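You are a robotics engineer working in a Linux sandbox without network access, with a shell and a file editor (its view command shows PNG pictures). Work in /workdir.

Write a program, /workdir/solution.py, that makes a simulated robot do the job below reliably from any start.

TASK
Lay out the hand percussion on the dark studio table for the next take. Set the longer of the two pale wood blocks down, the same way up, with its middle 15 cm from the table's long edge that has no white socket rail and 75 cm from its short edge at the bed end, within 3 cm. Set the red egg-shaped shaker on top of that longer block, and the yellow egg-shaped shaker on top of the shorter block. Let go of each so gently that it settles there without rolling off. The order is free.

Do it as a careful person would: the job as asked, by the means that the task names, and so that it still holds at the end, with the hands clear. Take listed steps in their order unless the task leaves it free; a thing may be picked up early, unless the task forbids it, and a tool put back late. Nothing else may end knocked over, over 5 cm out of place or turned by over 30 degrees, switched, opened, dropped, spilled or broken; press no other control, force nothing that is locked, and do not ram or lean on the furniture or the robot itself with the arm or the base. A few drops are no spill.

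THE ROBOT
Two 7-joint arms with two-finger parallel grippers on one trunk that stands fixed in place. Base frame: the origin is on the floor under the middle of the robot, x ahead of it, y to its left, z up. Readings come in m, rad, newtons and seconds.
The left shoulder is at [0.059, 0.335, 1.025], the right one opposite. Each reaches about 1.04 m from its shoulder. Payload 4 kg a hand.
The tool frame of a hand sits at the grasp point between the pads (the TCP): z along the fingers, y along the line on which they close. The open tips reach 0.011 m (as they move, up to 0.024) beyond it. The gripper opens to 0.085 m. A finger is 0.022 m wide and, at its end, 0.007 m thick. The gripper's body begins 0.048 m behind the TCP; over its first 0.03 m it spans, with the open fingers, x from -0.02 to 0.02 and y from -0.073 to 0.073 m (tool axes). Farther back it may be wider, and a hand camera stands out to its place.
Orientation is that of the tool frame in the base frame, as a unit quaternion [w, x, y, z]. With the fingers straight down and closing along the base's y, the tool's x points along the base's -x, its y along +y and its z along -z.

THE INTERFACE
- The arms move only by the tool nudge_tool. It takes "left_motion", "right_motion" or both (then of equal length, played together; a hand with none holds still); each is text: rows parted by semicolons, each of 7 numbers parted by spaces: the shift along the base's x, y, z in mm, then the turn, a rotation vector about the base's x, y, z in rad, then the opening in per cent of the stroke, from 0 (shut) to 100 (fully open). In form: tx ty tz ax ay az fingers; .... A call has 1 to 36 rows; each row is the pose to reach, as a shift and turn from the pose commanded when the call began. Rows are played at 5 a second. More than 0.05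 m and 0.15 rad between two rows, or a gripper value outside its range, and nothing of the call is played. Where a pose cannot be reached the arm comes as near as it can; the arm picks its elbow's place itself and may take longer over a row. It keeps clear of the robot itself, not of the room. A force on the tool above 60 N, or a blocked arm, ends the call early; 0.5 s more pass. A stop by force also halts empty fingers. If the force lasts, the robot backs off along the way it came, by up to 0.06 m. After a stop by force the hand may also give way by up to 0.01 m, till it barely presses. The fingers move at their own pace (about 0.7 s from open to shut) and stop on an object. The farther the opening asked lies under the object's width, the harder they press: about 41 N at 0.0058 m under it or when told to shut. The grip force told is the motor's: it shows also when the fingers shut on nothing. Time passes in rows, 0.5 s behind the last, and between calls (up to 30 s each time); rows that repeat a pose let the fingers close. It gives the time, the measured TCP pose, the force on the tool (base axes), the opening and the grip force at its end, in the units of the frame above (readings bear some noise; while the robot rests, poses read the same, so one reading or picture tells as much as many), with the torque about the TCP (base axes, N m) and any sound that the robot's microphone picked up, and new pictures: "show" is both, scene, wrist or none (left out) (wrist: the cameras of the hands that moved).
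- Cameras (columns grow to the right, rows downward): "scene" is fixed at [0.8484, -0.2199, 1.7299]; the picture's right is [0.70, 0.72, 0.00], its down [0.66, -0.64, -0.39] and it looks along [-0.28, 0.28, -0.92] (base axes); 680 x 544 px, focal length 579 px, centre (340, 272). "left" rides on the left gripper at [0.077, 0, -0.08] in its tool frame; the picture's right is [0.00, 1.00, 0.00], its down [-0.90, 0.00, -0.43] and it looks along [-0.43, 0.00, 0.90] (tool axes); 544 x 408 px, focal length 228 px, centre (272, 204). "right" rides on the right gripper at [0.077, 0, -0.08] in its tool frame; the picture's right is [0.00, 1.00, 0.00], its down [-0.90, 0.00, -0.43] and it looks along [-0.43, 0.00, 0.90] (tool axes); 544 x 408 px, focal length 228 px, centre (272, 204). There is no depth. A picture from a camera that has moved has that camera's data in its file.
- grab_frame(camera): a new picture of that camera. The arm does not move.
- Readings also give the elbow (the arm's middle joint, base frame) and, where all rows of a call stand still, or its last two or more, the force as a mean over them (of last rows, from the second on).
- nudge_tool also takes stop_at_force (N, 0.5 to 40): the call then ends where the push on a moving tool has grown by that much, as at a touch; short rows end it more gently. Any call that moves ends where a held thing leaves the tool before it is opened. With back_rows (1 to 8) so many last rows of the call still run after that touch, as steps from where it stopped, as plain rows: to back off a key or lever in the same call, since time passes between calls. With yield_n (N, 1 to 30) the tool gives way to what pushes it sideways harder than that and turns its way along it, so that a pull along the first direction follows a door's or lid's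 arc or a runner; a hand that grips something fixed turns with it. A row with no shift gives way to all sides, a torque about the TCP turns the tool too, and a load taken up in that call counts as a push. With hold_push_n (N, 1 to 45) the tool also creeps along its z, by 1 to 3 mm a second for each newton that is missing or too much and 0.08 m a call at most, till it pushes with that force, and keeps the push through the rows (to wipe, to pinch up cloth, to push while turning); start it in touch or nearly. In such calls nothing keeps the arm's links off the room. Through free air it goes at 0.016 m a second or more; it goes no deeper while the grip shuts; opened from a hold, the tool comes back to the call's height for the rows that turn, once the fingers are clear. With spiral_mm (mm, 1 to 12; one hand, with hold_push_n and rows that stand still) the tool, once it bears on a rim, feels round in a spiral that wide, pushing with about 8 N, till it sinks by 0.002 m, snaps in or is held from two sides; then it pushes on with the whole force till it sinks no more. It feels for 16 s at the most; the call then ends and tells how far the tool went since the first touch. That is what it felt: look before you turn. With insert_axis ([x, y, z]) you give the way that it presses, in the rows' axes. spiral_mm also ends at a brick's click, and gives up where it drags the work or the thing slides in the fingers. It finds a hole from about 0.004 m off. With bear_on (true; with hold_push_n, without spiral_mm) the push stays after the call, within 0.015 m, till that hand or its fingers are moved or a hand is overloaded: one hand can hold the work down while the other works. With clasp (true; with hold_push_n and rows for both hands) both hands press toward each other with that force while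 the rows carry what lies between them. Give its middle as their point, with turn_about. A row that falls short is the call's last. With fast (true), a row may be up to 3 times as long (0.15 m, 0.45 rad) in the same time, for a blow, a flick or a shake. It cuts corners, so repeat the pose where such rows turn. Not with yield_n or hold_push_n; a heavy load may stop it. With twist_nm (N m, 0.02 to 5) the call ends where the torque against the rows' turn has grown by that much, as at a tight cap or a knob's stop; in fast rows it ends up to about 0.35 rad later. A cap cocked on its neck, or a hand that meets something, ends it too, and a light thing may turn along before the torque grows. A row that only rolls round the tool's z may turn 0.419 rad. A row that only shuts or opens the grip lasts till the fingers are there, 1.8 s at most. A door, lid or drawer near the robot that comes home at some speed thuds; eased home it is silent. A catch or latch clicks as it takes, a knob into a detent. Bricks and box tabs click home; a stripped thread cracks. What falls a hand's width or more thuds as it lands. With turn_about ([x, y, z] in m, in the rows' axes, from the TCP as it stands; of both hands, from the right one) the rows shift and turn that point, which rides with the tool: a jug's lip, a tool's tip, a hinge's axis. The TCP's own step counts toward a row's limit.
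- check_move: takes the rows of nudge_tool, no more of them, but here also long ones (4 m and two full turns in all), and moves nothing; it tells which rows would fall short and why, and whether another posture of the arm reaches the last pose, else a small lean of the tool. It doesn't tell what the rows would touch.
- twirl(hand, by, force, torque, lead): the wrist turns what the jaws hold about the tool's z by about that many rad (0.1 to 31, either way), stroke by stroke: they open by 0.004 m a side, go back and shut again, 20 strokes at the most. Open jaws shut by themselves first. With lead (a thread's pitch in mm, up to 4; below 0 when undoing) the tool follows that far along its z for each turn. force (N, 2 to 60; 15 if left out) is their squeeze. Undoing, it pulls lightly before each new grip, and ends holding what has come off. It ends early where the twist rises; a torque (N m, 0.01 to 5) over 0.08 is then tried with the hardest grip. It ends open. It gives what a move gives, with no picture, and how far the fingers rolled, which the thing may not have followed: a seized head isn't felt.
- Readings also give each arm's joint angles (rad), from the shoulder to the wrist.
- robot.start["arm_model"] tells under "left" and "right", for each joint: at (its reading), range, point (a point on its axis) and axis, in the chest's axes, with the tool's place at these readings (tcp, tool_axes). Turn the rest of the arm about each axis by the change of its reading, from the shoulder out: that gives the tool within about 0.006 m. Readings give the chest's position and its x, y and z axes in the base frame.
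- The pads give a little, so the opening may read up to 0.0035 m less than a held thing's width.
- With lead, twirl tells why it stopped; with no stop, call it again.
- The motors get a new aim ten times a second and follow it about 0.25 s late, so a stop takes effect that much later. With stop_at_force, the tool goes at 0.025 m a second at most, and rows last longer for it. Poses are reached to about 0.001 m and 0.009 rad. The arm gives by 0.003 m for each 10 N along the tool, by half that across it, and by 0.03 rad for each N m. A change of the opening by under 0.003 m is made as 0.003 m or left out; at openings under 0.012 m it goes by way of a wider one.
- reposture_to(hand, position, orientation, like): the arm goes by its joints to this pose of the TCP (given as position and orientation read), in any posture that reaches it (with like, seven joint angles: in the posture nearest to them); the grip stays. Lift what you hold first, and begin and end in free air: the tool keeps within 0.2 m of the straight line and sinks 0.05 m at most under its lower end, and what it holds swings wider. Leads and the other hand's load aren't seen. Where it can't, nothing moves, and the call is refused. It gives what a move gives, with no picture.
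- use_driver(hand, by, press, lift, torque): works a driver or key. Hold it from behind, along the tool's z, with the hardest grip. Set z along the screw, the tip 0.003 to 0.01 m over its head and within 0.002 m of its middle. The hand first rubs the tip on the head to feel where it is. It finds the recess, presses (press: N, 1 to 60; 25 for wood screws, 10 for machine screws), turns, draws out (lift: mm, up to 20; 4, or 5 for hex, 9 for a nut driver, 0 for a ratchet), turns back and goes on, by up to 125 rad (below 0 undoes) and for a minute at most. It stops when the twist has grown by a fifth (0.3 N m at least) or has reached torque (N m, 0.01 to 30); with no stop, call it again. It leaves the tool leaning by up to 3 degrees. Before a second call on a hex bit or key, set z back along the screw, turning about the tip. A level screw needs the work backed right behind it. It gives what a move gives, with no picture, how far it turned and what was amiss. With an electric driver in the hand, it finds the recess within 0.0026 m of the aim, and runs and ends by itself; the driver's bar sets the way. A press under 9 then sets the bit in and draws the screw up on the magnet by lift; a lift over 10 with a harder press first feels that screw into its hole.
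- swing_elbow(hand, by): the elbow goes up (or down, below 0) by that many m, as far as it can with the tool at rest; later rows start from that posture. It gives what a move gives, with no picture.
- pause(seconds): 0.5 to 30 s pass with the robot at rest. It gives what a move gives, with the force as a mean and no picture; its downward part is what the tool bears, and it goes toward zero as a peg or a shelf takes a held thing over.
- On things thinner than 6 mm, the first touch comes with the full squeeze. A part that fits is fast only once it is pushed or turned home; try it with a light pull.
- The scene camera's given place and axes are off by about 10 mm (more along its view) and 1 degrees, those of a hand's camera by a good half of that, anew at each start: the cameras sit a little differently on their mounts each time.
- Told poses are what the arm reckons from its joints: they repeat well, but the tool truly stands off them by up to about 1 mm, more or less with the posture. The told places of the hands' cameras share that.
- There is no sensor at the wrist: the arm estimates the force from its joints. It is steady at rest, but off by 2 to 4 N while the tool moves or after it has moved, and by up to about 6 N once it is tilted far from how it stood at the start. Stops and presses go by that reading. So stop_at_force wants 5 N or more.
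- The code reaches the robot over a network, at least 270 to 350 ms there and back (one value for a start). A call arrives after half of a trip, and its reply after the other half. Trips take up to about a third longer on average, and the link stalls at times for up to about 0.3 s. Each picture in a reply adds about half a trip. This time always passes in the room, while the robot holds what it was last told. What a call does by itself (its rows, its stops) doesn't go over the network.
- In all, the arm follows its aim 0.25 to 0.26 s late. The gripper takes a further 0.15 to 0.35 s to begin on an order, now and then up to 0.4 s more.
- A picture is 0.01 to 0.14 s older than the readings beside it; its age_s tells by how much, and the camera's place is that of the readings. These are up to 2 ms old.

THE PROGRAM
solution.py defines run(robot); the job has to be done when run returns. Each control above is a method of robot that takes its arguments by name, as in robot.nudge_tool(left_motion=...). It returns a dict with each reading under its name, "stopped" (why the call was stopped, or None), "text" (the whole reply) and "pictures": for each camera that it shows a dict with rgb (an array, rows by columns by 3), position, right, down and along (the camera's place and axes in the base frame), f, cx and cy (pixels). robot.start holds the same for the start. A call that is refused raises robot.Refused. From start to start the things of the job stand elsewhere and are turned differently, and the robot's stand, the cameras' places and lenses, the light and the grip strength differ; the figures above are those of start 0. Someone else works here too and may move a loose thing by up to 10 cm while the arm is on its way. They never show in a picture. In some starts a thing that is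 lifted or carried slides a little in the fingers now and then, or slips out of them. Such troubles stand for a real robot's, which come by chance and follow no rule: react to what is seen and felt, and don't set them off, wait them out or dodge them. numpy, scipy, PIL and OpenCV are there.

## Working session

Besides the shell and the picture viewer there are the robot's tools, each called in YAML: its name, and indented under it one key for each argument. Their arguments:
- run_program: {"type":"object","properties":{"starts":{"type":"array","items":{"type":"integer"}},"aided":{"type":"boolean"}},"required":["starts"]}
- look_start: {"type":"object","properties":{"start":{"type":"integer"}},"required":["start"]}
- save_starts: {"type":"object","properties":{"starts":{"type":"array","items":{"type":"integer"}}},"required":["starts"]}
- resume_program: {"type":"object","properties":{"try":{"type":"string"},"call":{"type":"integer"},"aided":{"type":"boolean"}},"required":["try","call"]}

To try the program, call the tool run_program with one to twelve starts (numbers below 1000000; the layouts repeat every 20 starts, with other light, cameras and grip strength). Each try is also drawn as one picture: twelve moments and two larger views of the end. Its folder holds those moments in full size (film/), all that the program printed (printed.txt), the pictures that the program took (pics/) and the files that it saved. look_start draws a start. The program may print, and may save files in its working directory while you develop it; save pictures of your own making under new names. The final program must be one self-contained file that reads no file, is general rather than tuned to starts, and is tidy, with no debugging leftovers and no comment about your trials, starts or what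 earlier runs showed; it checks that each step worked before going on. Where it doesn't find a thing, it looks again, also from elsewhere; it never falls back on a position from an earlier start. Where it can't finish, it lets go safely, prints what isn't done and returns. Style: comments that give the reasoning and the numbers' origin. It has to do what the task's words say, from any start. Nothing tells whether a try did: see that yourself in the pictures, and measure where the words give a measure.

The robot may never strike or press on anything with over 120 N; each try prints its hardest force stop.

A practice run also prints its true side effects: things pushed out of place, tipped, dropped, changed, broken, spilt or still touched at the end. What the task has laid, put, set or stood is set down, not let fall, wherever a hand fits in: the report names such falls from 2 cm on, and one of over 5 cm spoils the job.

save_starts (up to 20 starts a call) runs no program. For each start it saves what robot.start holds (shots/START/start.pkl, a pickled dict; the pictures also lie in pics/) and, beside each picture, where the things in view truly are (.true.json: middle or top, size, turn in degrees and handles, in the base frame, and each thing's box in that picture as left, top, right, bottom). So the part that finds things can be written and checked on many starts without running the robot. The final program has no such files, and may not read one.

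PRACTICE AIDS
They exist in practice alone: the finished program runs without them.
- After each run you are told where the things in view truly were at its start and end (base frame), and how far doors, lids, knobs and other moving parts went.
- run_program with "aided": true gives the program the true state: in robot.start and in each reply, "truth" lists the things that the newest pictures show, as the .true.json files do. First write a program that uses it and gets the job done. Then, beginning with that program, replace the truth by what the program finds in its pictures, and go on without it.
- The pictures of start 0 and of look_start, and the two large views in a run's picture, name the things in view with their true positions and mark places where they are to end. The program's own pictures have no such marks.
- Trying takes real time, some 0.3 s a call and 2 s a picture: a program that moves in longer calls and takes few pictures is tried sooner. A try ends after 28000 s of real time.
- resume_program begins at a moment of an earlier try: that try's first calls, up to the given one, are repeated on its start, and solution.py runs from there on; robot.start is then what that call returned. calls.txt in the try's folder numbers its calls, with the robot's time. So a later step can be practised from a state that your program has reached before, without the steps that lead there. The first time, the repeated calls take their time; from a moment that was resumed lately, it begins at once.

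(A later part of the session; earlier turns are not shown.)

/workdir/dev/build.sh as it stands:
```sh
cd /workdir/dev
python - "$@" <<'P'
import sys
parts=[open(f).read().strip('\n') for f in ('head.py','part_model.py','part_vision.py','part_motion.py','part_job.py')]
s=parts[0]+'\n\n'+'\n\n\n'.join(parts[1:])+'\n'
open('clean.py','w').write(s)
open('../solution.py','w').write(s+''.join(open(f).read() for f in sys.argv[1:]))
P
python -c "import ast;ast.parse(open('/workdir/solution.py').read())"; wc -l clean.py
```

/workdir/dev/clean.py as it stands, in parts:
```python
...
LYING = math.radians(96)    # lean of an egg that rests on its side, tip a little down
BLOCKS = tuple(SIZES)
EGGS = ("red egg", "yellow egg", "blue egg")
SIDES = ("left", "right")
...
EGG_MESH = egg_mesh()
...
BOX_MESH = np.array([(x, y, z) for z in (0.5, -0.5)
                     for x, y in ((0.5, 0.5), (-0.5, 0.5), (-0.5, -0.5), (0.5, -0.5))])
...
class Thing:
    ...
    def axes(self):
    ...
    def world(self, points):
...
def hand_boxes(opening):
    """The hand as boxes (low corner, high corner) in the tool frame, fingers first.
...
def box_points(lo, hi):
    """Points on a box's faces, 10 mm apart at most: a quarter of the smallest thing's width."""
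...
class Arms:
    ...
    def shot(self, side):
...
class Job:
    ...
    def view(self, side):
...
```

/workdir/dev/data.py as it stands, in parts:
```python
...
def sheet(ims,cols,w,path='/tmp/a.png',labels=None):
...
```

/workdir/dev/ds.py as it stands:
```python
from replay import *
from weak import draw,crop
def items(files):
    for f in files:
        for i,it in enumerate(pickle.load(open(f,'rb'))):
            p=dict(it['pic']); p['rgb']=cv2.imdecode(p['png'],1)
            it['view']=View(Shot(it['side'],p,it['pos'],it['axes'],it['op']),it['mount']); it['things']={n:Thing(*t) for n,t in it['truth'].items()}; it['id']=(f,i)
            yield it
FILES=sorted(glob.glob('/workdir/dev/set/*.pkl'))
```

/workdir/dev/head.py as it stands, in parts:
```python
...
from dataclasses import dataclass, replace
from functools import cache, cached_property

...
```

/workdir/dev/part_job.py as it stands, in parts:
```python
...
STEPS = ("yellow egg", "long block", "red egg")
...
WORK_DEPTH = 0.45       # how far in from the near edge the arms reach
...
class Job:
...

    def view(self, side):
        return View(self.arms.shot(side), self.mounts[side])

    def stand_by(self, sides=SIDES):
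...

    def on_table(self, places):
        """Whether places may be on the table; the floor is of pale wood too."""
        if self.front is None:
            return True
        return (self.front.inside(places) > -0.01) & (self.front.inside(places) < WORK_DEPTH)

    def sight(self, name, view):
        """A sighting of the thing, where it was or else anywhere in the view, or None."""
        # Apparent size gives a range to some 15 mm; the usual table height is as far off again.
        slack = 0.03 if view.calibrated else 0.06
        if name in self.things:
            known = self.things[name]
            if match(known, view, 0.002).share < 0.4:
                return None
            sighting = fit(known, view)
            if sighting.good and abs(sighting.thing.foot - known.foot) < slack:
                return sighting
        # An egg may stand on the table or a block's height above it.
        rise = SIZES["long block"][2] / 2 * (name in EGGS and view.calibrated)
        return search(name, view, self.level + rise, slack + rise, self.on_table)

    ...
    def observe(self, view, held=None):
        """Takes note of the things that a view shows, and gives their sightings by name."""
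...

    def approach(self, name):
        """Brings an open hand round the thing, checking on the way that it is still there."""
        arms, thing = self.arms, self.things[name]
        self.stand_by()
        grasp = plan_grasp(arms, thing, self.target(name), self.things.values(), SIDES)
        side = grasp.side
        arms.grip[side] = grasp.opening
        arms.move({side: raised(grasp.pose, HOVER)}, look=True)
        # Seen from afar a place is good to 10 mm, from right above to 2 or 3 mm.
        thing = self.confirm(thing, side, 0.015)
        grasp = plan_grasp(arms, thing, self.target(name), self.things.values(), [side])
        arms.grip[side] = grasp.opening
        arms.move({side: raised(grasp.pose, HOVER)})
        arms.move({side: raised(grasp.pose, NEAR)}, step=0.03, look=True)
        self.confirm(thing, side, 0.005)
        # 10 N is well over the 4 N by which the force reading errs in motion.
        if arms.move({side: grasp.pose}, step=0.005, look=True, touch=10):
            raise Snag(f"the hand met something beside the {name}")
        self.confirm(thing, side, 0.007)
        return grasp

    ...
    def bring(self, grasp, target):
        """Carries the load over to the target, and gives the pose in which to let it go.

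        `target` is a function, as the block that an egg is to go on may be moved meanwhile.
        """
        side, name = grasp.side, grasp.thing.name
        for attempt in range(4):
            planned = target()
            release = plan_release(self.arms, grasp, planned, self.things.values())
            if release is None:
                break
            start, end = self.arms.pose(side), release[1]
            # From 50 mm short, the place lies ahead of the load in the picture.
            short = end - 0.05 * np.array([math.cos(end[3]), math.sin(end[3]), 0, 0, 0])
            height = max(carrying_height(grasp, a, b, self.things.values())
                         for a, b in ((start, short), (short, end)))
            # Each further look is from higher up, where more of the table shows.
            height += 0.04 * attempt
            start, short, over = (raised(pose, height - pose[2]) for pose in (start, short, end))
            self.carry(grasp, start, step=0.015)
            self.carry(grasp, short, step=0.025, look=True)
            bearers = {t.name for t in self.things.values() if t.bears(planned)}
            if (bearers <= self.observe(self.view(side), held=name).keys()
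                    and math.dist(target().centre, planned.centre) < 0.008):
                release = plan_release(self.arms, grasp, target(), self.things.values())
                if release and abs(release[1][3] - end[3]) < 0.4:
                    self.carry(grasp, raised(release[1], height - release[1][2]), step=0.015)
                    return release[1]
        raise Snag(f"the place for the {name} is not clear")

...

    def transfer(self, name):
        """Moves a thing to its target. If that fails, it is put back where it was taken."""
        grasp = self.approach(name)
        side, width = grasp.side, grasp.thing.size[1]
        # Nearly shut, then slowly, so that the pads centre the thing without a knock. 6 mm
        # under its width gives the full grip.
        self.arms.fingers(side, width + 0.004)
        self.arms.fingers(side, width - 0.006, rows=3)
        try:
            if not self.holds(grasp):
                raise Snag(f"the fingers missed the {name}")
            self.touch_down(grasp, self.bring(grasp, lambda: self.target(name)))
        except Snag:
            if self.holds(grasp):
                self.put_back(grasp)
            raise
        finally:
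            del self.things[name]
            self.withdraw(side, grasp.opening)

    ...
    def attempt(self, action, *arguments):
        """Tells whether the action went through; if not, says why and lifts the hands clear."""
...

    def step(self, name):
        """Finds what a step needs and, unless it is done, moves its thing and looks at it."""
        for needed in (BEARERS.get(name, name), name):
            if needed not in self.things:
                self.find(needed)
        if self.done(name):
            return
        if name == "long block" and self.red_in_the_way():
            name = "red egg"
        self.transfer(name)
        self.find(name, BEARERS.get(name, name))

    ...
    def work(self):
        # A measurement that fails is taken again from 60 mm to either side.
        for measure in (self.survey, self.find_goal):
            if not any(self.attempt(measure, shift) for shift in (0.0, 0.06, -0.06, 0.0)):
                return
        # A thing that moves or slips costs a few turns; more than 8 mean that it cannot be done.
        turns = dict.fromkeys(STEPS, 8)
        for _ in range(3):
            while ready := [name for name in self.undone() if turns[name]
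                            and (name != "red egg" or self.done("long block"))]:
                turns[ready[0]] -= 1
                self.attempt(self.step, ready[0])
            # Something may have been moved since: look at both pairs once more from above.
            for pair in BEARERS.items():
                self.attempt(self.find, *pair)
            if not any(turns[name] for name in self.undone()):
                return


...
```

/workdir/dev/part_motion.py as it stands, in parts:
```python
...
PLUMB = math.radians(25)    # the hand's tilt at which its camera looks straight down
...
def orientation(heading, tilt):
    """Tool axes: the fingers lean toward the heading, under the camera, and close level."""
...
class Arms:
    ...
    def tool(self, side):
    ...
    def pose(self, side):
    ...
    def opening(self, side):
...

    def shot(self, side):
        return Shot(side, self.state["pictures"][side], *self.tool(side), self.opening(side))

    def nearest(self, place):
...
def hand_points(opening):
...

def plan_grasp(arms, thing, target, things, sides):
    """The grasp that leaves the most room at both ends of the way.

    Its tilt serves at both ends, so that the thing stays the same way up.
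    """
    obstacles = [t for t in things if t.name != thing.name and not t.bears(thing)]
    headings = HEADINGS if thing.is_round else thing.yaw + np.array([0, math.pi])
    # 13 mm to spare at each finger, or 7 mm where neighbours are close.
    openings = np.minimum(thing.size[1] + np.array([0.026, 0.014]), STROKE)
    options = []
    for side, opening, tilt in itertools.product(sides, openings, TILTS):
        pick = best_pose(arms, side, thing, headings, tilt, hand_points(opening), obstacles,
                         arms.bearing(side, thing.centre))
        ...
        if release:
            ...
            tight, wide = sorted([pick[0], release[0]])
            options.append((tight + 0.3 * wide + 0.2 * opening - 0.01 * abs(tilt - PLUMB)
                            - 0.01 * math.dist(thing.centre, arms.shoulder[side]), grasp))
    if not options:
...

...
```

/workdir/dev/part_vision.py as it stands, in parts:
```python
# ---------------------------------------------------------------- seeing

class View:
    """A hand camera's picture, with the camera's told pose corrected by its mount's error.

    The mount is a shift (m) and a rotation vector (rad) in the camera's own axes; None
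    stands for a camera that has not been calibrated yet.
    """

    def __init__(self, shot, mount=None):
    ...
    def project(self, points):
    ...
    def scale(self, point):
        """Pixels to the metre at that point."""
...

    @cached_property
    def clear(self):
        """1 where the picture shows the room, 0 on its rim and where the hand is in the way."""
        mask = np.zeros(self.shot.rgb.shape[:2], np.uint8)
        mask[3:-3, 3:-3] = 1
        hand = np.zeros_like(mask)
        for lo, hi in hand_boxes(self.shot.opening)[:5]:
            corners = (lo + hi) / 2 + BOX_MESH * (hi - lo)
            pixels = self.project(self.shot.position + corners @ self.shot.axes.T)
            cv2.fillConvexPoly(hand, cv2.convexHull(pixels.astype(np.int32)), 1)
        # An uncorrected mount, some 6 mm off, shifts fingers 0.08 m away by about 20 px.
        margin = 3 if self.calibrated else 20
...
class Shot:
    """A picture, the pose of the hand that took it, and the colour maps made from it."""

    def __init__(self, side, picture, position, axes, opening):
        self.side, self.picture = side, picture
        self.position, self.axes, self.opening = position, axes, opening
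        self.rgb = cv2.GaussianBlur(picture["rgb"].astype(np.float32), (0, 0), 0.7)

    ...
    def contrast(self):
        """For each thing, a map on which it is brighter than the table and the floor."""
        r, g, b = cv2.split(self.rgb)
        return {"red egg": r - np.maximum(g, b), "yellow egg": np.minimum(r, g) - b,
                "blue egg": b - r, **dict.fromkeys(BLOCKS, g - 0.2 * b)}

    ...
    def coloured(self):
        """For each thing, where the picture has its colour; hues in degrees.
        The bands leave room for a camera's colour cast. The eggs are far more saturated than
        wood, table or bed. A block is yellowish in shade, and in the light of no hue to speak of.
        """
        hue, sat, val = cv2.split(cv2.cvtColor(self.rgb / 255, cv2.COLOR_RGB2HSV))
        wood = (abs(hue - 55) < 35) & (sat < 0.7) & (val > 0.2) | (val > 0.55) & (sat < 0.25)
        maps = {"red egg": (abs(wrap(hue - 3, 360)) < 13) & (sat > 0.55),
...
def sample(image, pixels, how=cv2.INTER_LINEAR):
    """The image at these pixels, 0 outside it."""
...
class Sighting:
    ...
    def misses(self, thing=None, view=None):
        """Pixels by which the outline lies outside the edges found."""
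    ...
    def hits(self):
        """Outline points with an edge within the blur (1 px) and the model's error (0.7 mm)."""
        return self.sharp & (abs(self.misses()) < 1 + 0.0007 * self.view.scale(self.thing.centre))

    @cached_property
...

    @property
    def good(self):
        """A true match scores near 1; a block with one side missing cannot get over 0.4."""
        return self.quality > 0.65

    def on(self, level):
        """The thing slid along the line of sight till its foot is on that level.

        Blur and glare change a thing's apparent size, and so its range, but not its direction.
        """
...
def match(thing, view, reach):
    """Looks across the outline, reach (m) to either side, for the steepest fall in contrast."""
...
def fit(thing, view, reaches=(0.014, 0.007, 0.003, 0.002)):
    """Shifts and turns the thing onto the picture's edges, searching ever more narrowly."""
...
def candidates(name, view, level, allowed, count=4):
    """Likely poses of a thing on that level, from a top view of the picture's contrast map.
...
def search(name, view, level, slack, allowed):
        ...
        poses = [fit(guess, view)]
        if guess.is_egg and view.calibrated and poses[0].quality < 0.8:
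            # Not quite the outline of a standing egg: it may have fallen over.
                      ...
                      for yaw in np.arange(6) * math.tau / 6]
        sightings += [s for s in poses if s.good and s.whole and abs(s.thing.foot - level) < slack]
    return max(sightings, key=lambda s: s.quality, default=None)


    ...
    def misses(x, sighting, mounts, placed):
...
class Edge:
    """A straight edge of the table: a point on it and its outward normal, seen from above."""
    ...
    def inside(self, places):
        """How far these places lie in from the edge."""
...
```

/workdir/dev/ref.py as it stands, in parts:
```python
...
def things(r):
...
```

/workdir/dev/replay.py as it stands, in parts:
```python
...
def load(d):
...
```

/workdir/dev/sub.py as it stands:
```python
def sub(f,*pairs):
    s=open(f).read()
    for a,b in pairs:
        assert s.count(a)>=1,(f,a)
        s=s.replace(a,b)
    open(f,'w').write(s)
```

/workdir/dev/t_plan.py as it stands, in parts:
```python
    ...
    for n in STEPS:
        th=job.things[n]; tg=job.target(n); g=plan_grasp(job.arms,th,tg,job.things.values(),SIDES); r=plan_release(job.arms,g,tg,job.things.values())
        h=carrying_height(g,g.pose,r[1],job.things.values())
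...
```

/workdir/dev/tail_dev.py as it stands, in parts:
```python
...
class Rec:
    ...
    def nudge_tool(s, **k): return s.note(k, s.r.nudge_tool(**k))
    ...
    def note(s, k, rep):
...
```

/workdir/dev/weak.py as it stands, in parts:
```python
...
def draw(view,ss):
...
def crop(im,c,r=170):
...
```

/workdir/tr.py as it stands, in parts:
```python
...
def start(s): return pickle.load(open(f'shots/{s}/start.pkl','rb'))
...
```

```bash
cd /workdir/dev; python - <<'E'
from sub import sub
sub('part_vision.py',('''        wood, table or bed. A block is yellowish even in shade, or burnt out to white.''','''        wood, table or bed. A block is yellowish in shade, and in the light of no hue to speak of.'''),
('(val > 0.93) & (sat < 0.2)','(val > 0.55) & (sat < 0.25)'))
E
bash build.sh tail_dev.py
cat > t_egg.py <<'E'
from ds import *
R=[]
def parts(s):
    th,v=s.thing,s.view
    if s.share<.4: return 0,0
    px=v.project(th.world(np.vstack([s.points*k for k in(.4,.6,.8)])))
    return s.hits.mean(),sample(v.shot.coloured[th.name],px,cv2.INTER_NEAREST).mean()
for it in items(FILES[int(sys.argv[1])::2]):
    v=it['view']; allowed=lambda p:(p[...,0]>it['front']-.01)&(p[...,0]<it['front']+.45)
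    for n in EGGS:
        t=it['things'].get(n)
        if t is None or n==it['held']: continue
        s=fit(t,v)
        if match(t,v,.002).share>.7: R.append(('true',n,it['id'],it['tag'],v.calibrated,*parts(s),s.share,s.thing.foot-t.foot,v.scale(t.centre),np.sqrt(np.mean(np.minimum(abs(s.misses()),3)**2)) if len(s.points) else 9,0))
        lv=.7465 if v.calibrated else .74
        for g in candidates(n,v,lv,allowed if it['tag']!='survey' else lambda p:True):
            if np.linalg.norm(v.project(g.centre)-v.project(t.centre))<.03*v.scale(t.centre): continue
            f=fit(g,v); P=[f]
            if v.calibrated and f.quality>.2: P+=[fit(replace(f.thing,lean=LYING,yaw=y),v) for y in np.arange(3)*math.pi/3]
            for s in P:
                if s.quality>.4 and s.whole and np.linalg.norm(v.project(s.thing.centre)-v.project(t.centre))>.02*v.scale(t.centre): R.append(('false',n,it['id'],it['tag'],v.calibrated,*parts(s),s.share,s.thing.foot-.725,v.scale(s.thing.centre),np.sqrt(np.mean(np.minimum(abs(s.misses()),3)**2)),s.thing.lean))
pickle.dump(R,open('/tmp/egg%s.pkl'%sys.argv[1],'wb'))
E
(OMP_NUM_THREADS=1 timeout 550 python t_egg.py 0 & OMP_NUM_THREADS=1 timeout 550 python t_egg.py 1; wait)
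python - <<'E'
import pickle,numpy as np
np.set_printoptions(precision=3,suppress=True,linewidth=200)
R=sum((pickle.load(open(f'/tmp/egg{i}.pkl','rb')) for i in(0,1)),[])
for n in('red egg','yellow egg','blue egg'):
    T=np.array([r[5:] for r in R if r[0]=='true' and r[1]==n]); print(n,len(T)); print(np.percentile(T[:,[0,1,3,5]],[0,1,3,10,50,90,99,100],axis=0).T)
    F=sorted((r for r in R if r[0]=='false' and r[1]==n),key=lambda r:-r[5]); print(' false',len(F))
    for r in F[:12]: print('   ',r[2][0][-12:],r[2][1],r[3],r[4],np.array(r[5:]))
E
```

```text
1217 clean.py
red egg 287
[[ 0.923  0.972  1.     1.     1.     1.     1.     1.   ]
 [ 0.758  0.867  0.882  0.912  0.968  1.     1.     1.   ]
 [-0.016 -0.015 -0.013 -0.01  -0.002  0.001  0.009  0.01 ]
 [ 0.113  0.131  0.141  0.16   0.214  0.435  0.694  0.913]]
 false 10
    _start34.pkl 9 survey False [  0.541   0.757   0.712   0.019 720.497   1.177   0.   ]
    _start24.pkl 9 survey False [  0.481   0.609   1.      0.015 622.358   1.147   0.   ]
    _start32.pkl 3 survey False [  0.481   0.481   1.      0.034 694.35    1.229   0.   ]
    _start34.pkl 9 survey False [  0.462   0.506   1.      0.044 743.641   1.127   0.   ]
    _start34.pkl 9 survey False [  0.462   0.622   1.     -0.032 589.025   1.065   0.   ]
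    _start25.pkl 9 survey False [  0.442   0.545   1.      0.036 696.489   1.278   0.   ]
    _start32.pkl 9 survey False [  0.442   0.558   1.      0.028 662.636   1.109   0.   ]
    _start24.pkl 3 survey False [  0.423   0.577   1.      0.027 686.392   1.117   0.   ]
    _start25.pkl 3 survey False [  0.423   0.519   1.      0.032 701.661   1.212   0.   ]
    _start34.pkl 3 survey False [  0.404   0.814   1.     -0.026 563.2     1.096   0.   ]
yellow egg 241
[[ 0.827  1.     1.     1.     1.     1.     1.     1.   ]
 [ 0.549  0.645  0.678  0.765  0.912  1.     1.     1.   ]
 [-0.02  -0.015 -0.012 -0.01  -0.003  0.003  0.012  0.014]
 [ 0.102  0.128  0.135  0.157  0.222  0.459  0.719  1.116]]
 false 153
    _start13.pkl 1 survey False [  0.979   0.979   1.     -0.028 566.208   0.518   0.   ]
    _start18.pkl 6 calib False [  0.78    0.267   1.      0.006 554.473   0.916   0.   ]
    7_start9.pkl 10 corner True [  0.741   0.395   1.      0.09  860.844   0.748   1.676]
    _start18.pkl 6 calib False [  0.72    0.313   1.     -0.022 505.437   0.921   0.   ]
    _start10.pkl 6 calib False [  0.72    0.313   1.     -0.021 507.371   1.117   0.   ]
    _start10.pkl 6 calib False [  0.72    0.313   1.     -0.006 535.035   1.046   0.   ]
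    _start25.pkl 26 find True [   0.704    0.321    1.       0.071 1326.618    1.198    1.676]
    6_start1.pkl 6 calib False [  0.68    0.373   1.     -0.065 470.101   1.042   0.   ]
    7_start7.pkl 6 calib False [  0.68    0.3     1.     -0.005 536.329   1.1     0.   ]
    6_start1.pkl 27 final True [  0.679   0.805   1.     -0.096 492.25    0.843   1.676]
    _start24.pkl 8 survey False [  0.674   0.333   1.      0.018 818.318   1.113   0.   ]
    6_start3.pkl 16 away True [  0.667   0.42    1.      0.019 881.309   1.249   1.676]
blue egg 167
[[ 0.848  0.882  0.934  1.     1.     1.     1.     1.   ]
 [ 0.841  0.901  0.929  0.949  0.984  1.     1.     1.   ]
 [-0.021 -0.02  -0.017 -0.014 -0.006  0.002  0.007  0.012]
 [ 0.125  0.128  0.131  0.144  0.188  0.389  0.68   0.975]]
 false 250
    7_start4.pkl 28 final True [  0.962   0.699   1.     -0.074 504.269   0.686   1.676]
    _start14.pkl 28 final True [  0.926   0.716   1.     -0.067 528.781   0.7     1.676]
    7_start4.pkl 28 final True [  0.9     0.707   1.     -0.052 530.823   0.819   1.676]
    7_start4.pkl 28 final True [  0.896   0.722   1.     -0.056 525.772   0.816   1.676]
    _start17.pkl 17 hover True [  0.889   0.722   1.     -0.167 559.05    0.796   1.676]
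    _start18.pkl 20 hover True [  0.885   0.763   1.     -0.166 555.704   0.906   1.676]
    7_start8.pkl 20 near True [  0.872   0.769   0.812  -0.086 874.233   0.873   1.676]
    _start17.pkl 17 hover True [  0.86    0.653   1.     -0.121 628.677   0.763   1.676]
    _start17.pkl 17 hover True [  0.854   0.618   1.     -0.123 625.589   0.842   1.676]
    7_start8.pkl 20 near True [  0.846   0.769   1.     -0.121 770.635   0.938   1.676]
    7_start9.pkl 17 hover True [  0.838   0.829   0.712  -0.021 865.54    0.968   1.676]
    _start18.pkl 20 hover True [  0.833   0.688   1.     -0.123 621.213   0.959   1.676]
```

```bash
cd /workdir/dev; python - <<'E'
from sub import sub
sub('part_vision.py',('''        """Outline points with an edge within the blur (1 px) and the model's error (0.7 mm)."""
        return self.sharp & (abs(self.misses()) < 1 + 0.0007 * self.view.scale(self.thing.centre))
''','''        """Outline points with an edge within the blur (px) and the model's error (m).

        A block's bevels blur its outline more than an egg's.
        """
        blur, error = (0.6, 0.0005) if self.thing.is_egg else (1.0, 0.0007)
        return self.sharp & (abs(self.misses()) < blur + error * self.view.scale(self.thing.centre))
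'''))
E
bash build.sh tail_dev.py
cat > /tmp/q.py <<'E'
import sys; sys.path.insert(0,'/workdir/dev')
from ds import *
R=sum((pickle.load(open(f'/tmp/egg{i}.pkl','rb')) for i in(0,1)),[])
want={}
for r in R:
    if (r[0]=='true' and r[10]>.5) or (r[0]=='false' and r[5]>.75 and -.045<r[8]<.075): want.setdefault(r[2],set()).add((r[0],r[1]))
ims=[];lab=[]
for it in items(sorted({k[0] for k in want})):
    for kind,n in want.get(it['id'],[]):
        v=it['view']; t=it['things'][n]
        if kind=='true': s=fit(t,v)
        else:
            P=[]
            for g in candidates(n,v,.7465 if v.calibrated else .74,lambda p:True):
                if np.linalg.norm(v.project(g.centre)-v.project(t.centre))<.03*v.scale(t.centre): continue
                f=fit(g,v); P+=[f]+([fit(replace(f.thing,lean=LYING,yaw=y),v) for y in np.arange(3)*math.pi/3] if v.calibrated else [])
            s=max([s for s in P if -.045<s.thing.foot-.725<.075] or P,key=lambda s:s.quality)
        ims.append(crop(draw(v,[s]),v.project(s.thing.centre),110)); lab.append('%s %s q%.2f %.0f'%(kind,it['tag'],s.quality,1000*(s.thing.foot-.725)))
print(len(ims)); o=np.argsort(lab); sheet([ims[i] for i in o][:56],8,200,labels=[lab[i] for i in o])
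E
python /tmp/q.py
```

```text
1221 clean.py
67
```

View /tmp/a.png

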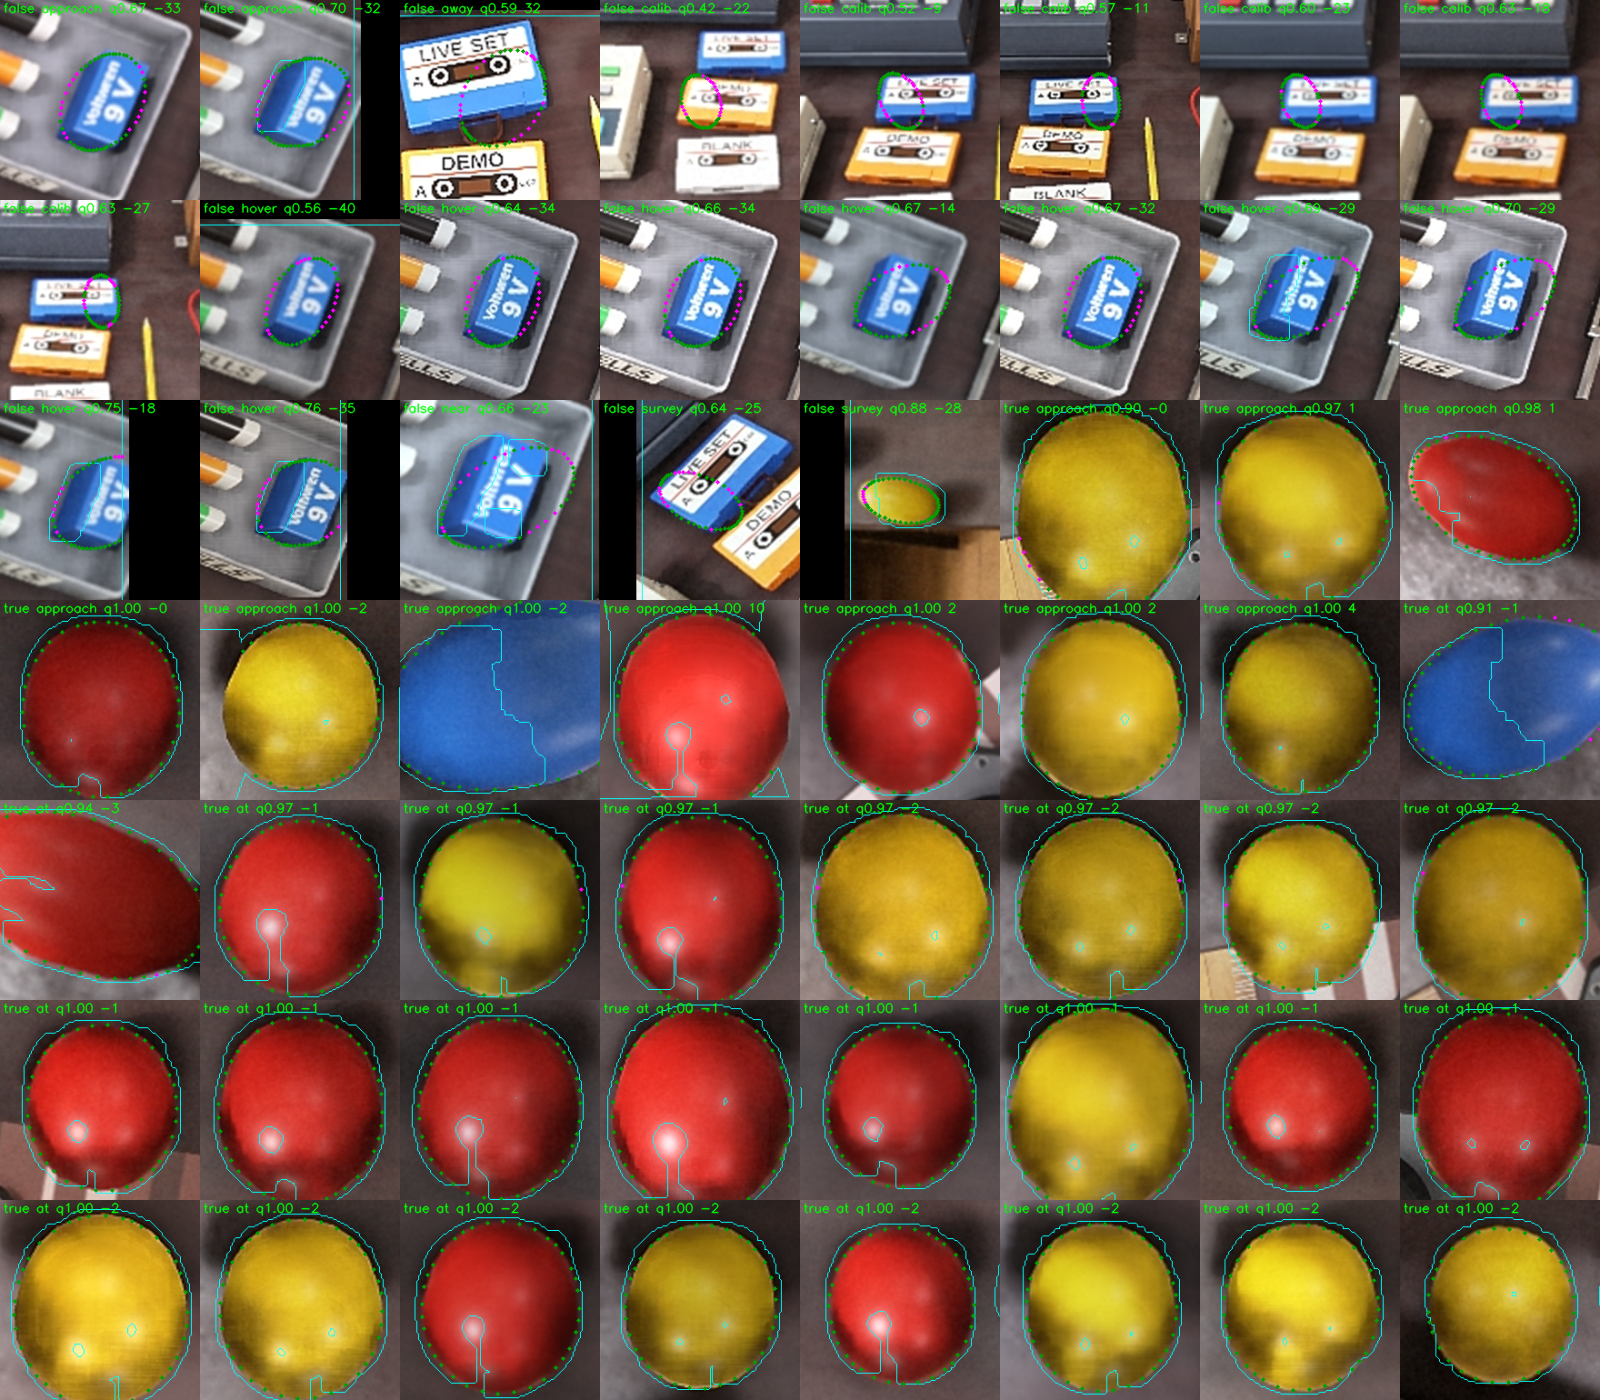

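```bash
cd /workdir/dev; python - <<'E'
from sub import sub
sub('part_vision.py',('''        """A true match scores near 1; a block with one side missing cannot get over 0.4."""
        return self.quality > 0.65
''','''        """A true match scores near 1, and a block with one side missing 0.4 at most.

        An egg's plain outline needs more: three quarters of it also fit a small box.
        """
        return self.quality > (0.82 if self.thing.is_egg else 0.65)
'''),('poses[0].quality < 0.8:','poses[0].quality < 0.9:'))
sub('part_job.py',('''    def on_table(self, places):
        """Whether places may be on the table; the floor is of pale wood too."""
        if self.front is None:
            return True
        return (self.front.inside(places) > -0.01) & (self.front.inside(places) < WORK_DEPTH)
''','''    def may_be(self, name, places):
        """Whether the thing may be at these places."""
        possible = np.ones(places.shape[:-1], bool)
        if self.front:
            # Not off the table: the floor is of pale wood too.
            possible &= abs(self.front.inside(places) - WORK_DEPTH / 2) < WORK_DEPTH / 2 + 0.01
        if name in self.things:
            # Someone may move it by 0.1 m; if it is farther off, `find` starts afresh.
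            possible &= np.linalg.norm(places - self.things[name].centre[:2], axis=-1) < 0.15
        return possible
'''),('slack + rise, self.on_table)','slack + rise, partial(self.may_be, name))'))
sub('head.py',('cache, cached_property','cache, cached_property, partial'))
E
bash build.sh tail_dev.py
cat > t_all.py <<'E'
# search from scratch (nothing known) in every labelled picture
from ds import *
import types,time
sys.path.insert(0,'/workdir'); st=pickle.load(open('/workdir/shots/0/start.pkl','rb'))
job=Job(types.SimpleNamespace(start=st)); bad=[];lab=[];Q=[]
for it in items(FILES[int(sys.argv[1])::2][int(sys.argv[2])::2]):
    v=it['view']; job.level=.7255 if v.calibrated else .74; job.front=Edge(np.array([it['front'],0]),np.array([-1.,0]))
    for n in BLOCKS+EGGS:
        t=it['things'].get(n)
        if t is None or n==it['held']: continue
        job.things={}; s=job.sight(n,v); m=match(t,v,.002); vis=m.share>.85 and m.whole
        wrong=s is not None and np.linalg.norm(s.on(t.foot).centre-t.centre)>(.012 if v.calibrated else .035)
        if s and not wrong: Q.append((t.is_egg,s.quality,s.thing.lean))
        if wrong or (s is None and vis) or (s and s.thing.lean!=t.lean):
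            f=s or fit(t,v); bad.append(crop(draw(v,[f]),v.project(f.thing.centre),130)); lab.append('%s %s %s %s q%.2f'%('FALSE' if wrong else 'LEAN' if s else 'miss',n[:3],it['id'][0].split('start')[-1][:-4],it['tag'][:5],f.quality))
pickle.dump((bad,lab,Q),open('/tmp/all%s%s.pkl'%tuple(sys.argv[1:]),'wb'))
E
cat > t_all.sh <<'E'
export OMP_NUM_THREADS=1
for a in 0 1; do (python t_all.py $a 0; python t_all.py $a 1) & done; wait
python - <<'P'
from ds import *
D=[pickle.load(open(f'/tmp/all{a}{b}.pkl','rb')) for a in(0,1) for b in(0,1)]
bad,lab,Q=[sum((d[i] for d in D),[]) for i in range(3)]; Q=np.array(Q); np.set_printoptions(precision=2)
for e in(0,1): print(e,(Q[:,0]==e).sum(),np.percentile(Q[Q[:,0]==e,1],[0,1,5,10,50]))
print(len(bad),sum('FALSE' in l for l in lab)); o=np.argsort(lab)[:48]; sheet([bad[i] for i in o],8,200,labels=[lab[i] for i in o])
P
E
time bash t_all.sh
```

```text
1229 clean.py
Still running in the background as job /tmp/bash_jobs.1000/761d23b984dd (pid 3290).
```

```bash
J=/tmp/bash_jobs.1000/761d23b984dd; cat $J/rc $J/stdout $J/stderr; ls -la /tmp/all*.pkl; ps aux | grep t_all | head
```

```text
0
1229 clean.py
0 416 [0.67 0.78 0.89 0.94 0.99]
1 694 [0.82 0.91 1.   1.   1.  ]
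15 4

real	14m8.794s
user	23m31.752s
sys	0m4.427s
-rw-r--r-- 1 agent agent  211638 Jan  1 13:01 /tmp/all00.pkl
-rw-r--r-- 1 agent agent 1023192 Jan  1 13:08 /tmp/all01.pkl
-rw-r--r-- 1 agent agent 1023164 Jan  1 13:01 /tmp/all10.pkl
-rw-r--r-- 1 agent agent  820229 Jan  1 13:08 /tmp/all11.pkl
agent     3332  0.0  0.0   4320  2624 ?        S    13:13   0:00 grep t_all
```

View /tmp/a.png

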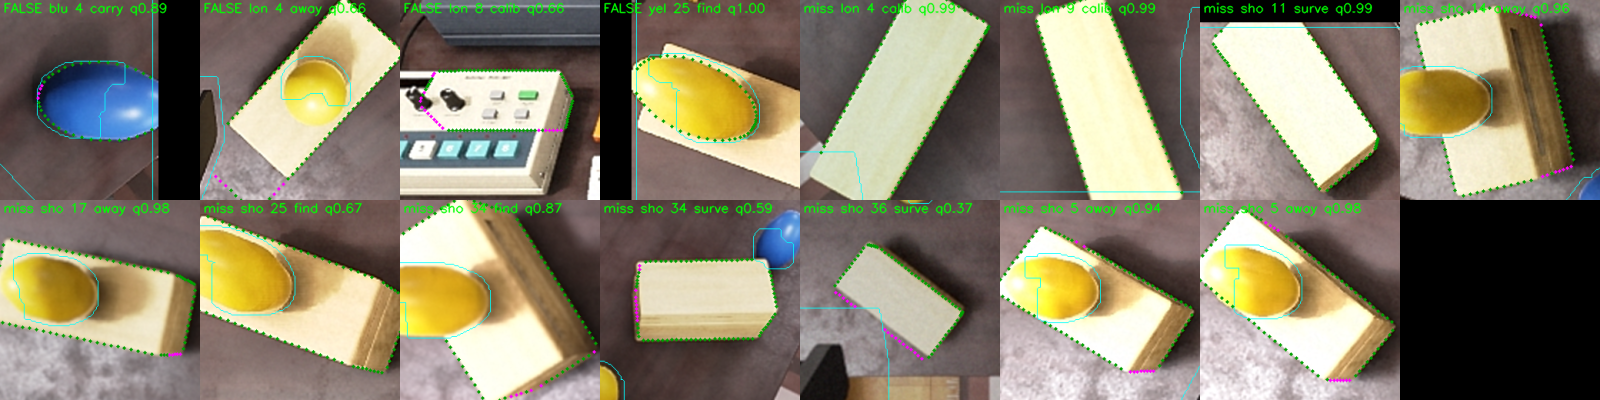

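```bash
cd /workdir/dev; cat > t_con.py <<'E'
from ds import *
import collections
# weakest visible side of each true block, for several contrast maps
maps={'g-.2b':lambda r,g,b:g-.2*b,'g-.5b':lambda r,g,b:g-.5*b,'g-.7b':lambda r,g,b:g-.7*b,'2g-.6r-.7b':lambda r,g,b:2*g-.6*r-.7*b,'2g-.3r-b':lambda r,g,b:2*g-.3*r-b,'1.5g-.7b':lambda r,g,b:1.5*g-.7*b}
R=collections.defaultdict(list); ids=[]
for it in items(FILES[int(sys.argv[1])::2]):
    v=it['view']
    for n in BLOCKS:
        t=it['things'].get(n)
        if t is None or n==it['held']: continue
        m=match(t,v,.002)
        if m.share<.5 or sum(map(m.shows_side,range(4)))<3: continue
        ids.append((it['id'][0][-11:-4],it['id'][1],it['tag'],n[:3]))
        for k,f in maps.items():
            v.shot.contrast[n]=f(*cv2.split(v.shot.rgb)); s=fit(t,v); R[k].append((s.quality,np.linalg.norm(s.on(t.foot).centre-t.centre)*1000*v.calibrated))
pickle.dump((dict(R),ids),open('/tmp/con%s.pkl'%sys.argv[1],'wb'))
E
export OMP_NUM_THREADS=1; (timeout 500 python t_con.py 0 & timeout 500 python t_con.py 1; wait)
python - <<'E'
import pickle,numpy as np
np.set_printoptions(precision=2,suppress=True,linewidth=200)
D=[pickle.load(open(f'/tmp/con{i}.pkl','rb')) for i in(0,1)]; ids=D[0][1]+D[1][1]
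for k in D[0][0]:
    a=np.array(D[0][0][k]+D[1][0][k]); print(k,len(a),'<.65:',(a[:,0]<.65).sum(),'<.82:',(a[:,0]<.82).sum(),'err',np.percentile(a[(a[:,0]>.65)&(a[:,1]>0),1],[50,90,99,100]),[ids[i] for i in np.flatnonzero(a[:,0]<.65)][:9])
E
```

```text
g-.2b 581 <.65: 10 <.82: 28 err [ 0.66  2.03  7.8  12.12] [('start13', 1, 'survey', 'lon'), ('start15', 8, 'calib', 'sho'), ('start18', 25, 'hover', 'lon'), ('start30', 22, 'approach', 'lon'), ('start34', 8, 'survey', 'sho'), ('_start4', 28, 'final', 'lon'), ('_start0', 2, 'survey', 'sho'), ('_start0', 23, 'approach', 'lon'), ('start32', 24, 'carry', 'lon')]
g-.5b 581 <.65: 9 <.82: 22 err [0.67 1.9  4.24 7.25] [('_start1', 12, 'hover', 'sho'), ('start13', 1, 'survey', 'lon'), ('start18', 25, 'hover', 'lon'), ('start30', 22, 'approach', 'lon'), ('start34', 30, 'find', 'sho'), ('_start4', 28, 'final', 'lon'), ('_start0', 23, 'approach', 'lon'), ('start32', 24, 'carry', 'lon'), ('start36', 0, 'survey', 'sho')]
g-.7b 581 <.65: 5 <.82: 22 err [0.66 1.98 4.34 7.26] [('start18', 25, 'hover', 'lon'), ('start30', 22, 'approach', 'lon'), ('_start4', 28, 'final', 'lon'), ('_start0', 23, 'approach', 'lon'), ('start32', 24, 'carry', 'lon')]
2g-.6r-.7b 581 <.65: 10 <.82: 25 err [ 0.67  2.03  7.03 11.84] [('start13', 1, 'survey', 'lon'), ('start15', 8, 'calib', 'sho'), ('start18', 25, 'hover', 'lon'), ('start30', 22, 'approach', 'lon'), ('start34', 8, 'survey', 'sho'), ('_start4', 28, 'final', 'lon'), ('_start0', 2, 'survey', 'sho'), ('_start0', 23, 'approach', 'lon'), ('start32', 24, 'carry', 'lon')]
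2g-.3r-b 581 <.65: 7 <.82: 17 err [0.66 1.98 4.58 7.25] [('start13', 1, 'survey', 'lon'), ('start18', 25, 'hover', 'lon'), ('start30', 22, 'approach', 'lon'), ('_start4', 28, 'final', 'lon'), ('_start0', 23, 'approach', 'lon'), ('start32', 24, 'carry', 'lon'), ('start36', 0, 'survey', 'sho')]
1.5g-.7b 581 <.65: 7 <.82: 20 err [0.67 2.01 5.47 7.24] [('start13', 1, 'survey', 'lon'), ('start18', 25, 'hover', 'lon'), ('start30', 22, 'approach', 'lon'), ('_start4', 28, 'final', 'lon'), ('_start0', 23, 'approach', 'lon'), ('start32', 24, 'carry', 'lon'), ('start36', 0, 'survey', 'sho')]
```

```bash
cd /workdir/dev; python - <<'E'
from sub import sub
sub('part_vision.py',('dict.fromkeys(BLOCKS, g - 0.2 * b)','dict.fromkeys(BLOCKS, 1.5 * g - b)'),
('''        """For each thing, a map on which it is brighter than the table and the floor."""''','''        """For each thing, a map on which it is brighter than the table and the floor.

        A block is both lighter and yellower than the table, whose glare is bluish.
        """'''))
E
bash build.sh tail_dev.py
cat > /tmp/q.py <<'E'
import sys; sys.path.insert(0,'/workdir/dev')
from ds import *
ims=[];lab=[]
for it in items(FILES):
    v=it['view']
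    for n in BLOCKS:
        t=it['things'].get(n)
        if t is None or n==it['held']: continue
        m=match(t,v,.002)
        if m.share<.5 or sum(map(m.shows_side,range(4)))<3: continue
        s=fit(t,v)
        if s.quality<.75: ims.append(draw(v,[s])); lab.append('%s %s %s %s q%.2f'%(it['id'][0][-11:-4],it['id'][1],it['tag'],n[:3],s.quality))
print(len(ims)); sheet(ims[:16],4,400,labels=lab)
E
python /tmp/q.py
```

```text
1232 clean.py
7
```

View /tmp/a.png

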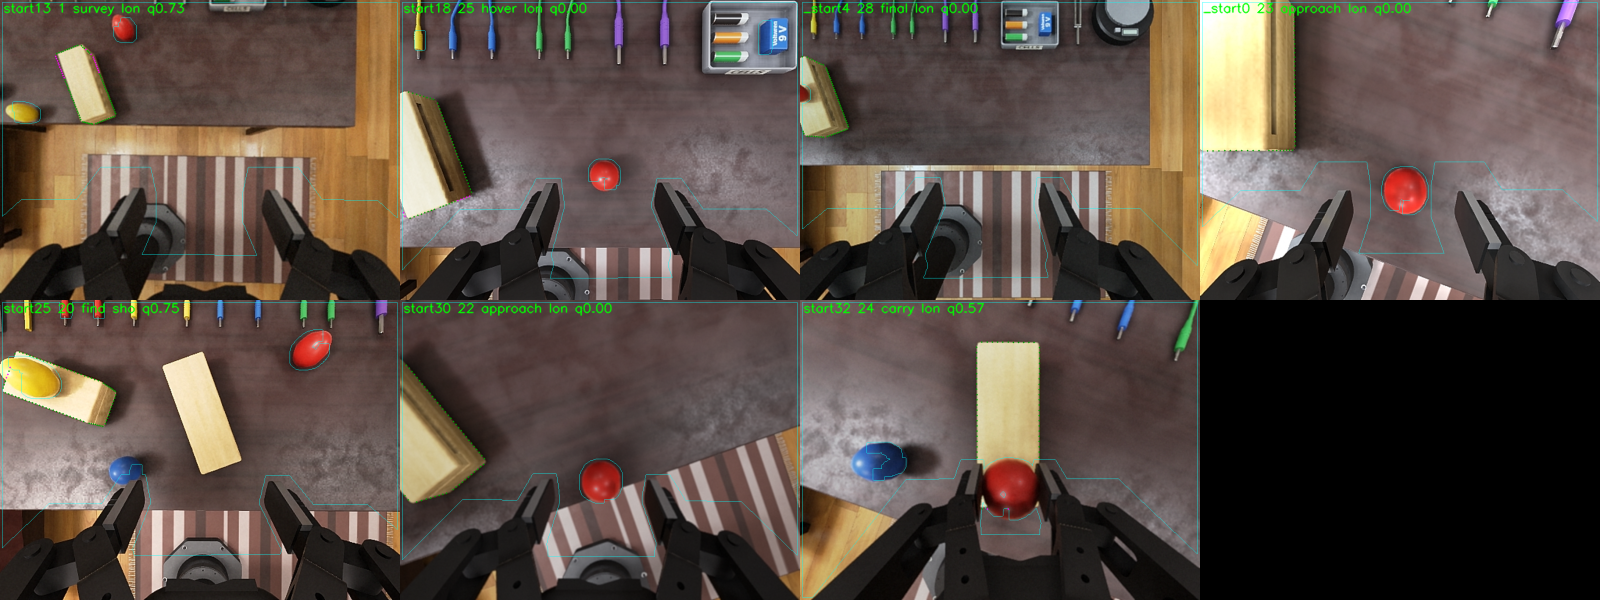

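```bash
cd /workdir/dev; python - <<'E'
from sub import sub
sub('part_vision.py',
('''        for lo, hi in hand_boxes(self.shot.opening)[:5]:
            corners = (lo + hi) / 2 + BOX_MESH * (hi - lo)
            pixels = self.project(self.shot.position + corners @ self.shot.axes.T)
''','''        for part in self.shot.parts:
            pixels = self.project(self.shot.position + part @ self.shot.axes.T)
'''),
('''    """A picture, the pose of the hand that took it, and the colour maps made from it."""

    def __init__(self, side, picture, position, axes, opening):
        self.side, self.picture = side, picture
        self.position, self.axes, self.opening = position, axes, opening
''','''    """A picture, the hand that took it, and the colour maps made from it."""

    def __init__(self, side, picture, position, axes, opening, load=None):
        self.side, self.picture, self.position, self.axes = side, picture, position, axes
        # What blocks the view, as points in the tool frame: fingers, palm and any load.
        self.parts = [(lo + hi) / 2 + BOX_MESH * (hi - lo) for lo, hi in hand_boxes(opening)[:5]]
        self.parts += [] if load is None else [load]
'''),
('''        if guess.is_egg and view.calibrated and poses[0].quality < 0.9:
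            # Not quite the outline of a standing egg: it may have fallen over.
''','''        if guess.is_egg and view.calibrated and poses[0].quality < 0.9 < poses[0].share:
            # In full view, yet not quite the outline of a standing egg: it may have fallen over.
'''),
('''        sightings += [s for s in poses if s.good and s.whole and abs(s.thing.foot - level) < slack]
''','''        sightings += [s for s in poses
                      if s.quality > SURE and s.whole and abs(s.thing.foot - level) < slack]
'''),
('''    @property
    def good(self):
        """A true match scores near 1, and a block with one side missing 0.4 at most.

        An egg's plain outline needs more: three quarters of it also fit a small box.
        """
        return self.quality > (0.82 if self.thing.is_egg else 0.65)

''',''),
('''# ---------------------------------------------------------------- seeing

''','''# ---------------------------------------------------------------- seeing

# A true match has a quality near 1. Three quarters of an egg's plain outline also fit a small
# box, so a find has to beat that. A block that is only followed up needs less, as one with a
# side missing comes to 0.4 at most.
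SURE, LIKELY = 0.82, 0.65


'''))
sub('part_motion.py',
('''    def shot(self, side):
        return Shot(side, self.state["pictures"][side], *self.tool(side), self.opening(side))
''','''    def shot(self, side, load=None):
        return Shot(side, self.state["pictures"][side], *self.tool(side), self.opening(side), load)
'''),
('''    @cached_property
    def points(self):
        """The open hand and its load, in the tool frame."""
        thing = self.thing
        load = EGG_MESH if thing.is_egg else box_points(-thing.size / 2, thing.size / 2)
        load = (thing.world(load) - self.pose[:3]) @ orientation(*self.pose[3:])
        return np.vstack([hand_points(self.opening), load])
''','''    @cached_property
    def load(self):
        """Points on the thing, in the tool frame."""
        thing = self.thing
        points = EGG_MESH if thing.is_egg else box_points(-thing.size / 2, thing.size / 2)
        return (thing.world(points) - self.pose[:3]) @ orientation(*self.pose[3:])

    @cached_property
    def points(self):
        return np.vstack([hand_points(self.opening), self.load])
'''),
('''def plan_grasp(arms, thing, target, things, sides):
    """The grasp that leaves the most room at both ends of the way.
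''','''def plan_grasp(arms, thing, target, things, sides, preferred_tilt):
    """The grasp that leaves the most room at both ends of the way.
'''),
('''0.01 * abs(tilt - PLUMB)
''','''0.01 * abs(tilt - preferred_tilt)
'''))
sub('part_job.py',
('''    def view(self, side):
        return View(self.arms.shot(side), self.mounts[side])
''','''    def view(self, side, load=None):
        return View(self.arms.shot(side, load), self.mounts[side])
'''),
('''self.observe(self.view(side), held=name)''','''self.observe(self.view(side, grasp.load), held=name)'''),
('''            if sighting.good and abs(sighting.thing.foot - known.foot) < slack:
''','''            if (sighting.quality > (SURE if known.is_egg else LIKELY)
                    and abs(sighting.thing.foot - known.foot) < slack):
'''),
('''    def approach(self, name):''','''    def approach(self, name, tilt):'''),
('''self.things.values(), SIDES)''','''self.things.values(), SIDES, tilt)'''),
('''self.things.values(), [side])''','''self.things.values(), [side], tilt)'''),
('''    def transfer(self, name):''','''    def transfer(self, name, tilt):'''),
('''self.approach(name)''','''self.approach(name, tilt)'''),
('''    def step(self, name):''','''    def step(self, name, tilt):'''),
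('''self.transfer(name)''','''self.transfer(name, tilt)'''),
('''        # A thing that moves or slips costs a few turns; more than 8 mean that it cannot be done.
        turns = dict.fromkeys(STEPS, 8)
''','''        # A thing that moves or slips costs a turn or two. Later turns prefer other tilts of
        # the hand, which see the thing in another light and take it in another way.
        turns = {name: [PLUMB + offset for offset in (0, 0, 0, -0.17, 0.17, 0, -0.17, 0.17, 0, 0)]
                 for name in STEPS}
'''),
('''                turns[ready[0]] -= 1
                self.attempt(self.step, ready[0])
''','''                self.attempt(self.step, ready[0], turns[ready[0]].pop(0))
'''))
sub('t_plan.py',('job.things.values(),SIDES)','job.things.values(),SIDES,PLUMB)'))
E
cat > tail_slip.py <<'E'


# ======== practice only: lose the load once per listed kind, part way through the carry
_nudge = Rec.nudge_tool
def _slipping(s, **k):
    st = [f.name for f in traceback.extract_stack()]
    done = s.__dict__.setdefault('done', [])
    if 'bring' in st and k.get('show') and len(done) < 3:
        side = 'left' if 'left_motion' in k else 'right'
        rows = k[side + '_motion'].split(';'); pct = float(rows[0].split()[-1]); kind = (side, pct > 55)
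        if kind not in done and kind in SLIP:
            done.append(kind); n = max(2, int(len(rows) * AT))
            part = rows[:n]
            part[-2:] = [' '.join(r.split()[:6] + ['100']) for r in part[-2:]]
            s.r.nudge_tool(**{side + '_motion': ';'.join(part)})
            rep = s.r.nudge_tool(**{side + '_motion': '0 0 0 0 0 0 %.2f' % pct}); rep = dict(rep); rep['stopped'] = 'made to slip'
            return s.note(k, rep)
    return _nudge(s, **k)
Rec.nudge_tool = _slipping
SLIP = [('left', False), ('right', True), ('right', False)]; AT = 0.5
E
bash build.sh tail_dev.py tail_slip.py
```

```text
1237 clean.py
```

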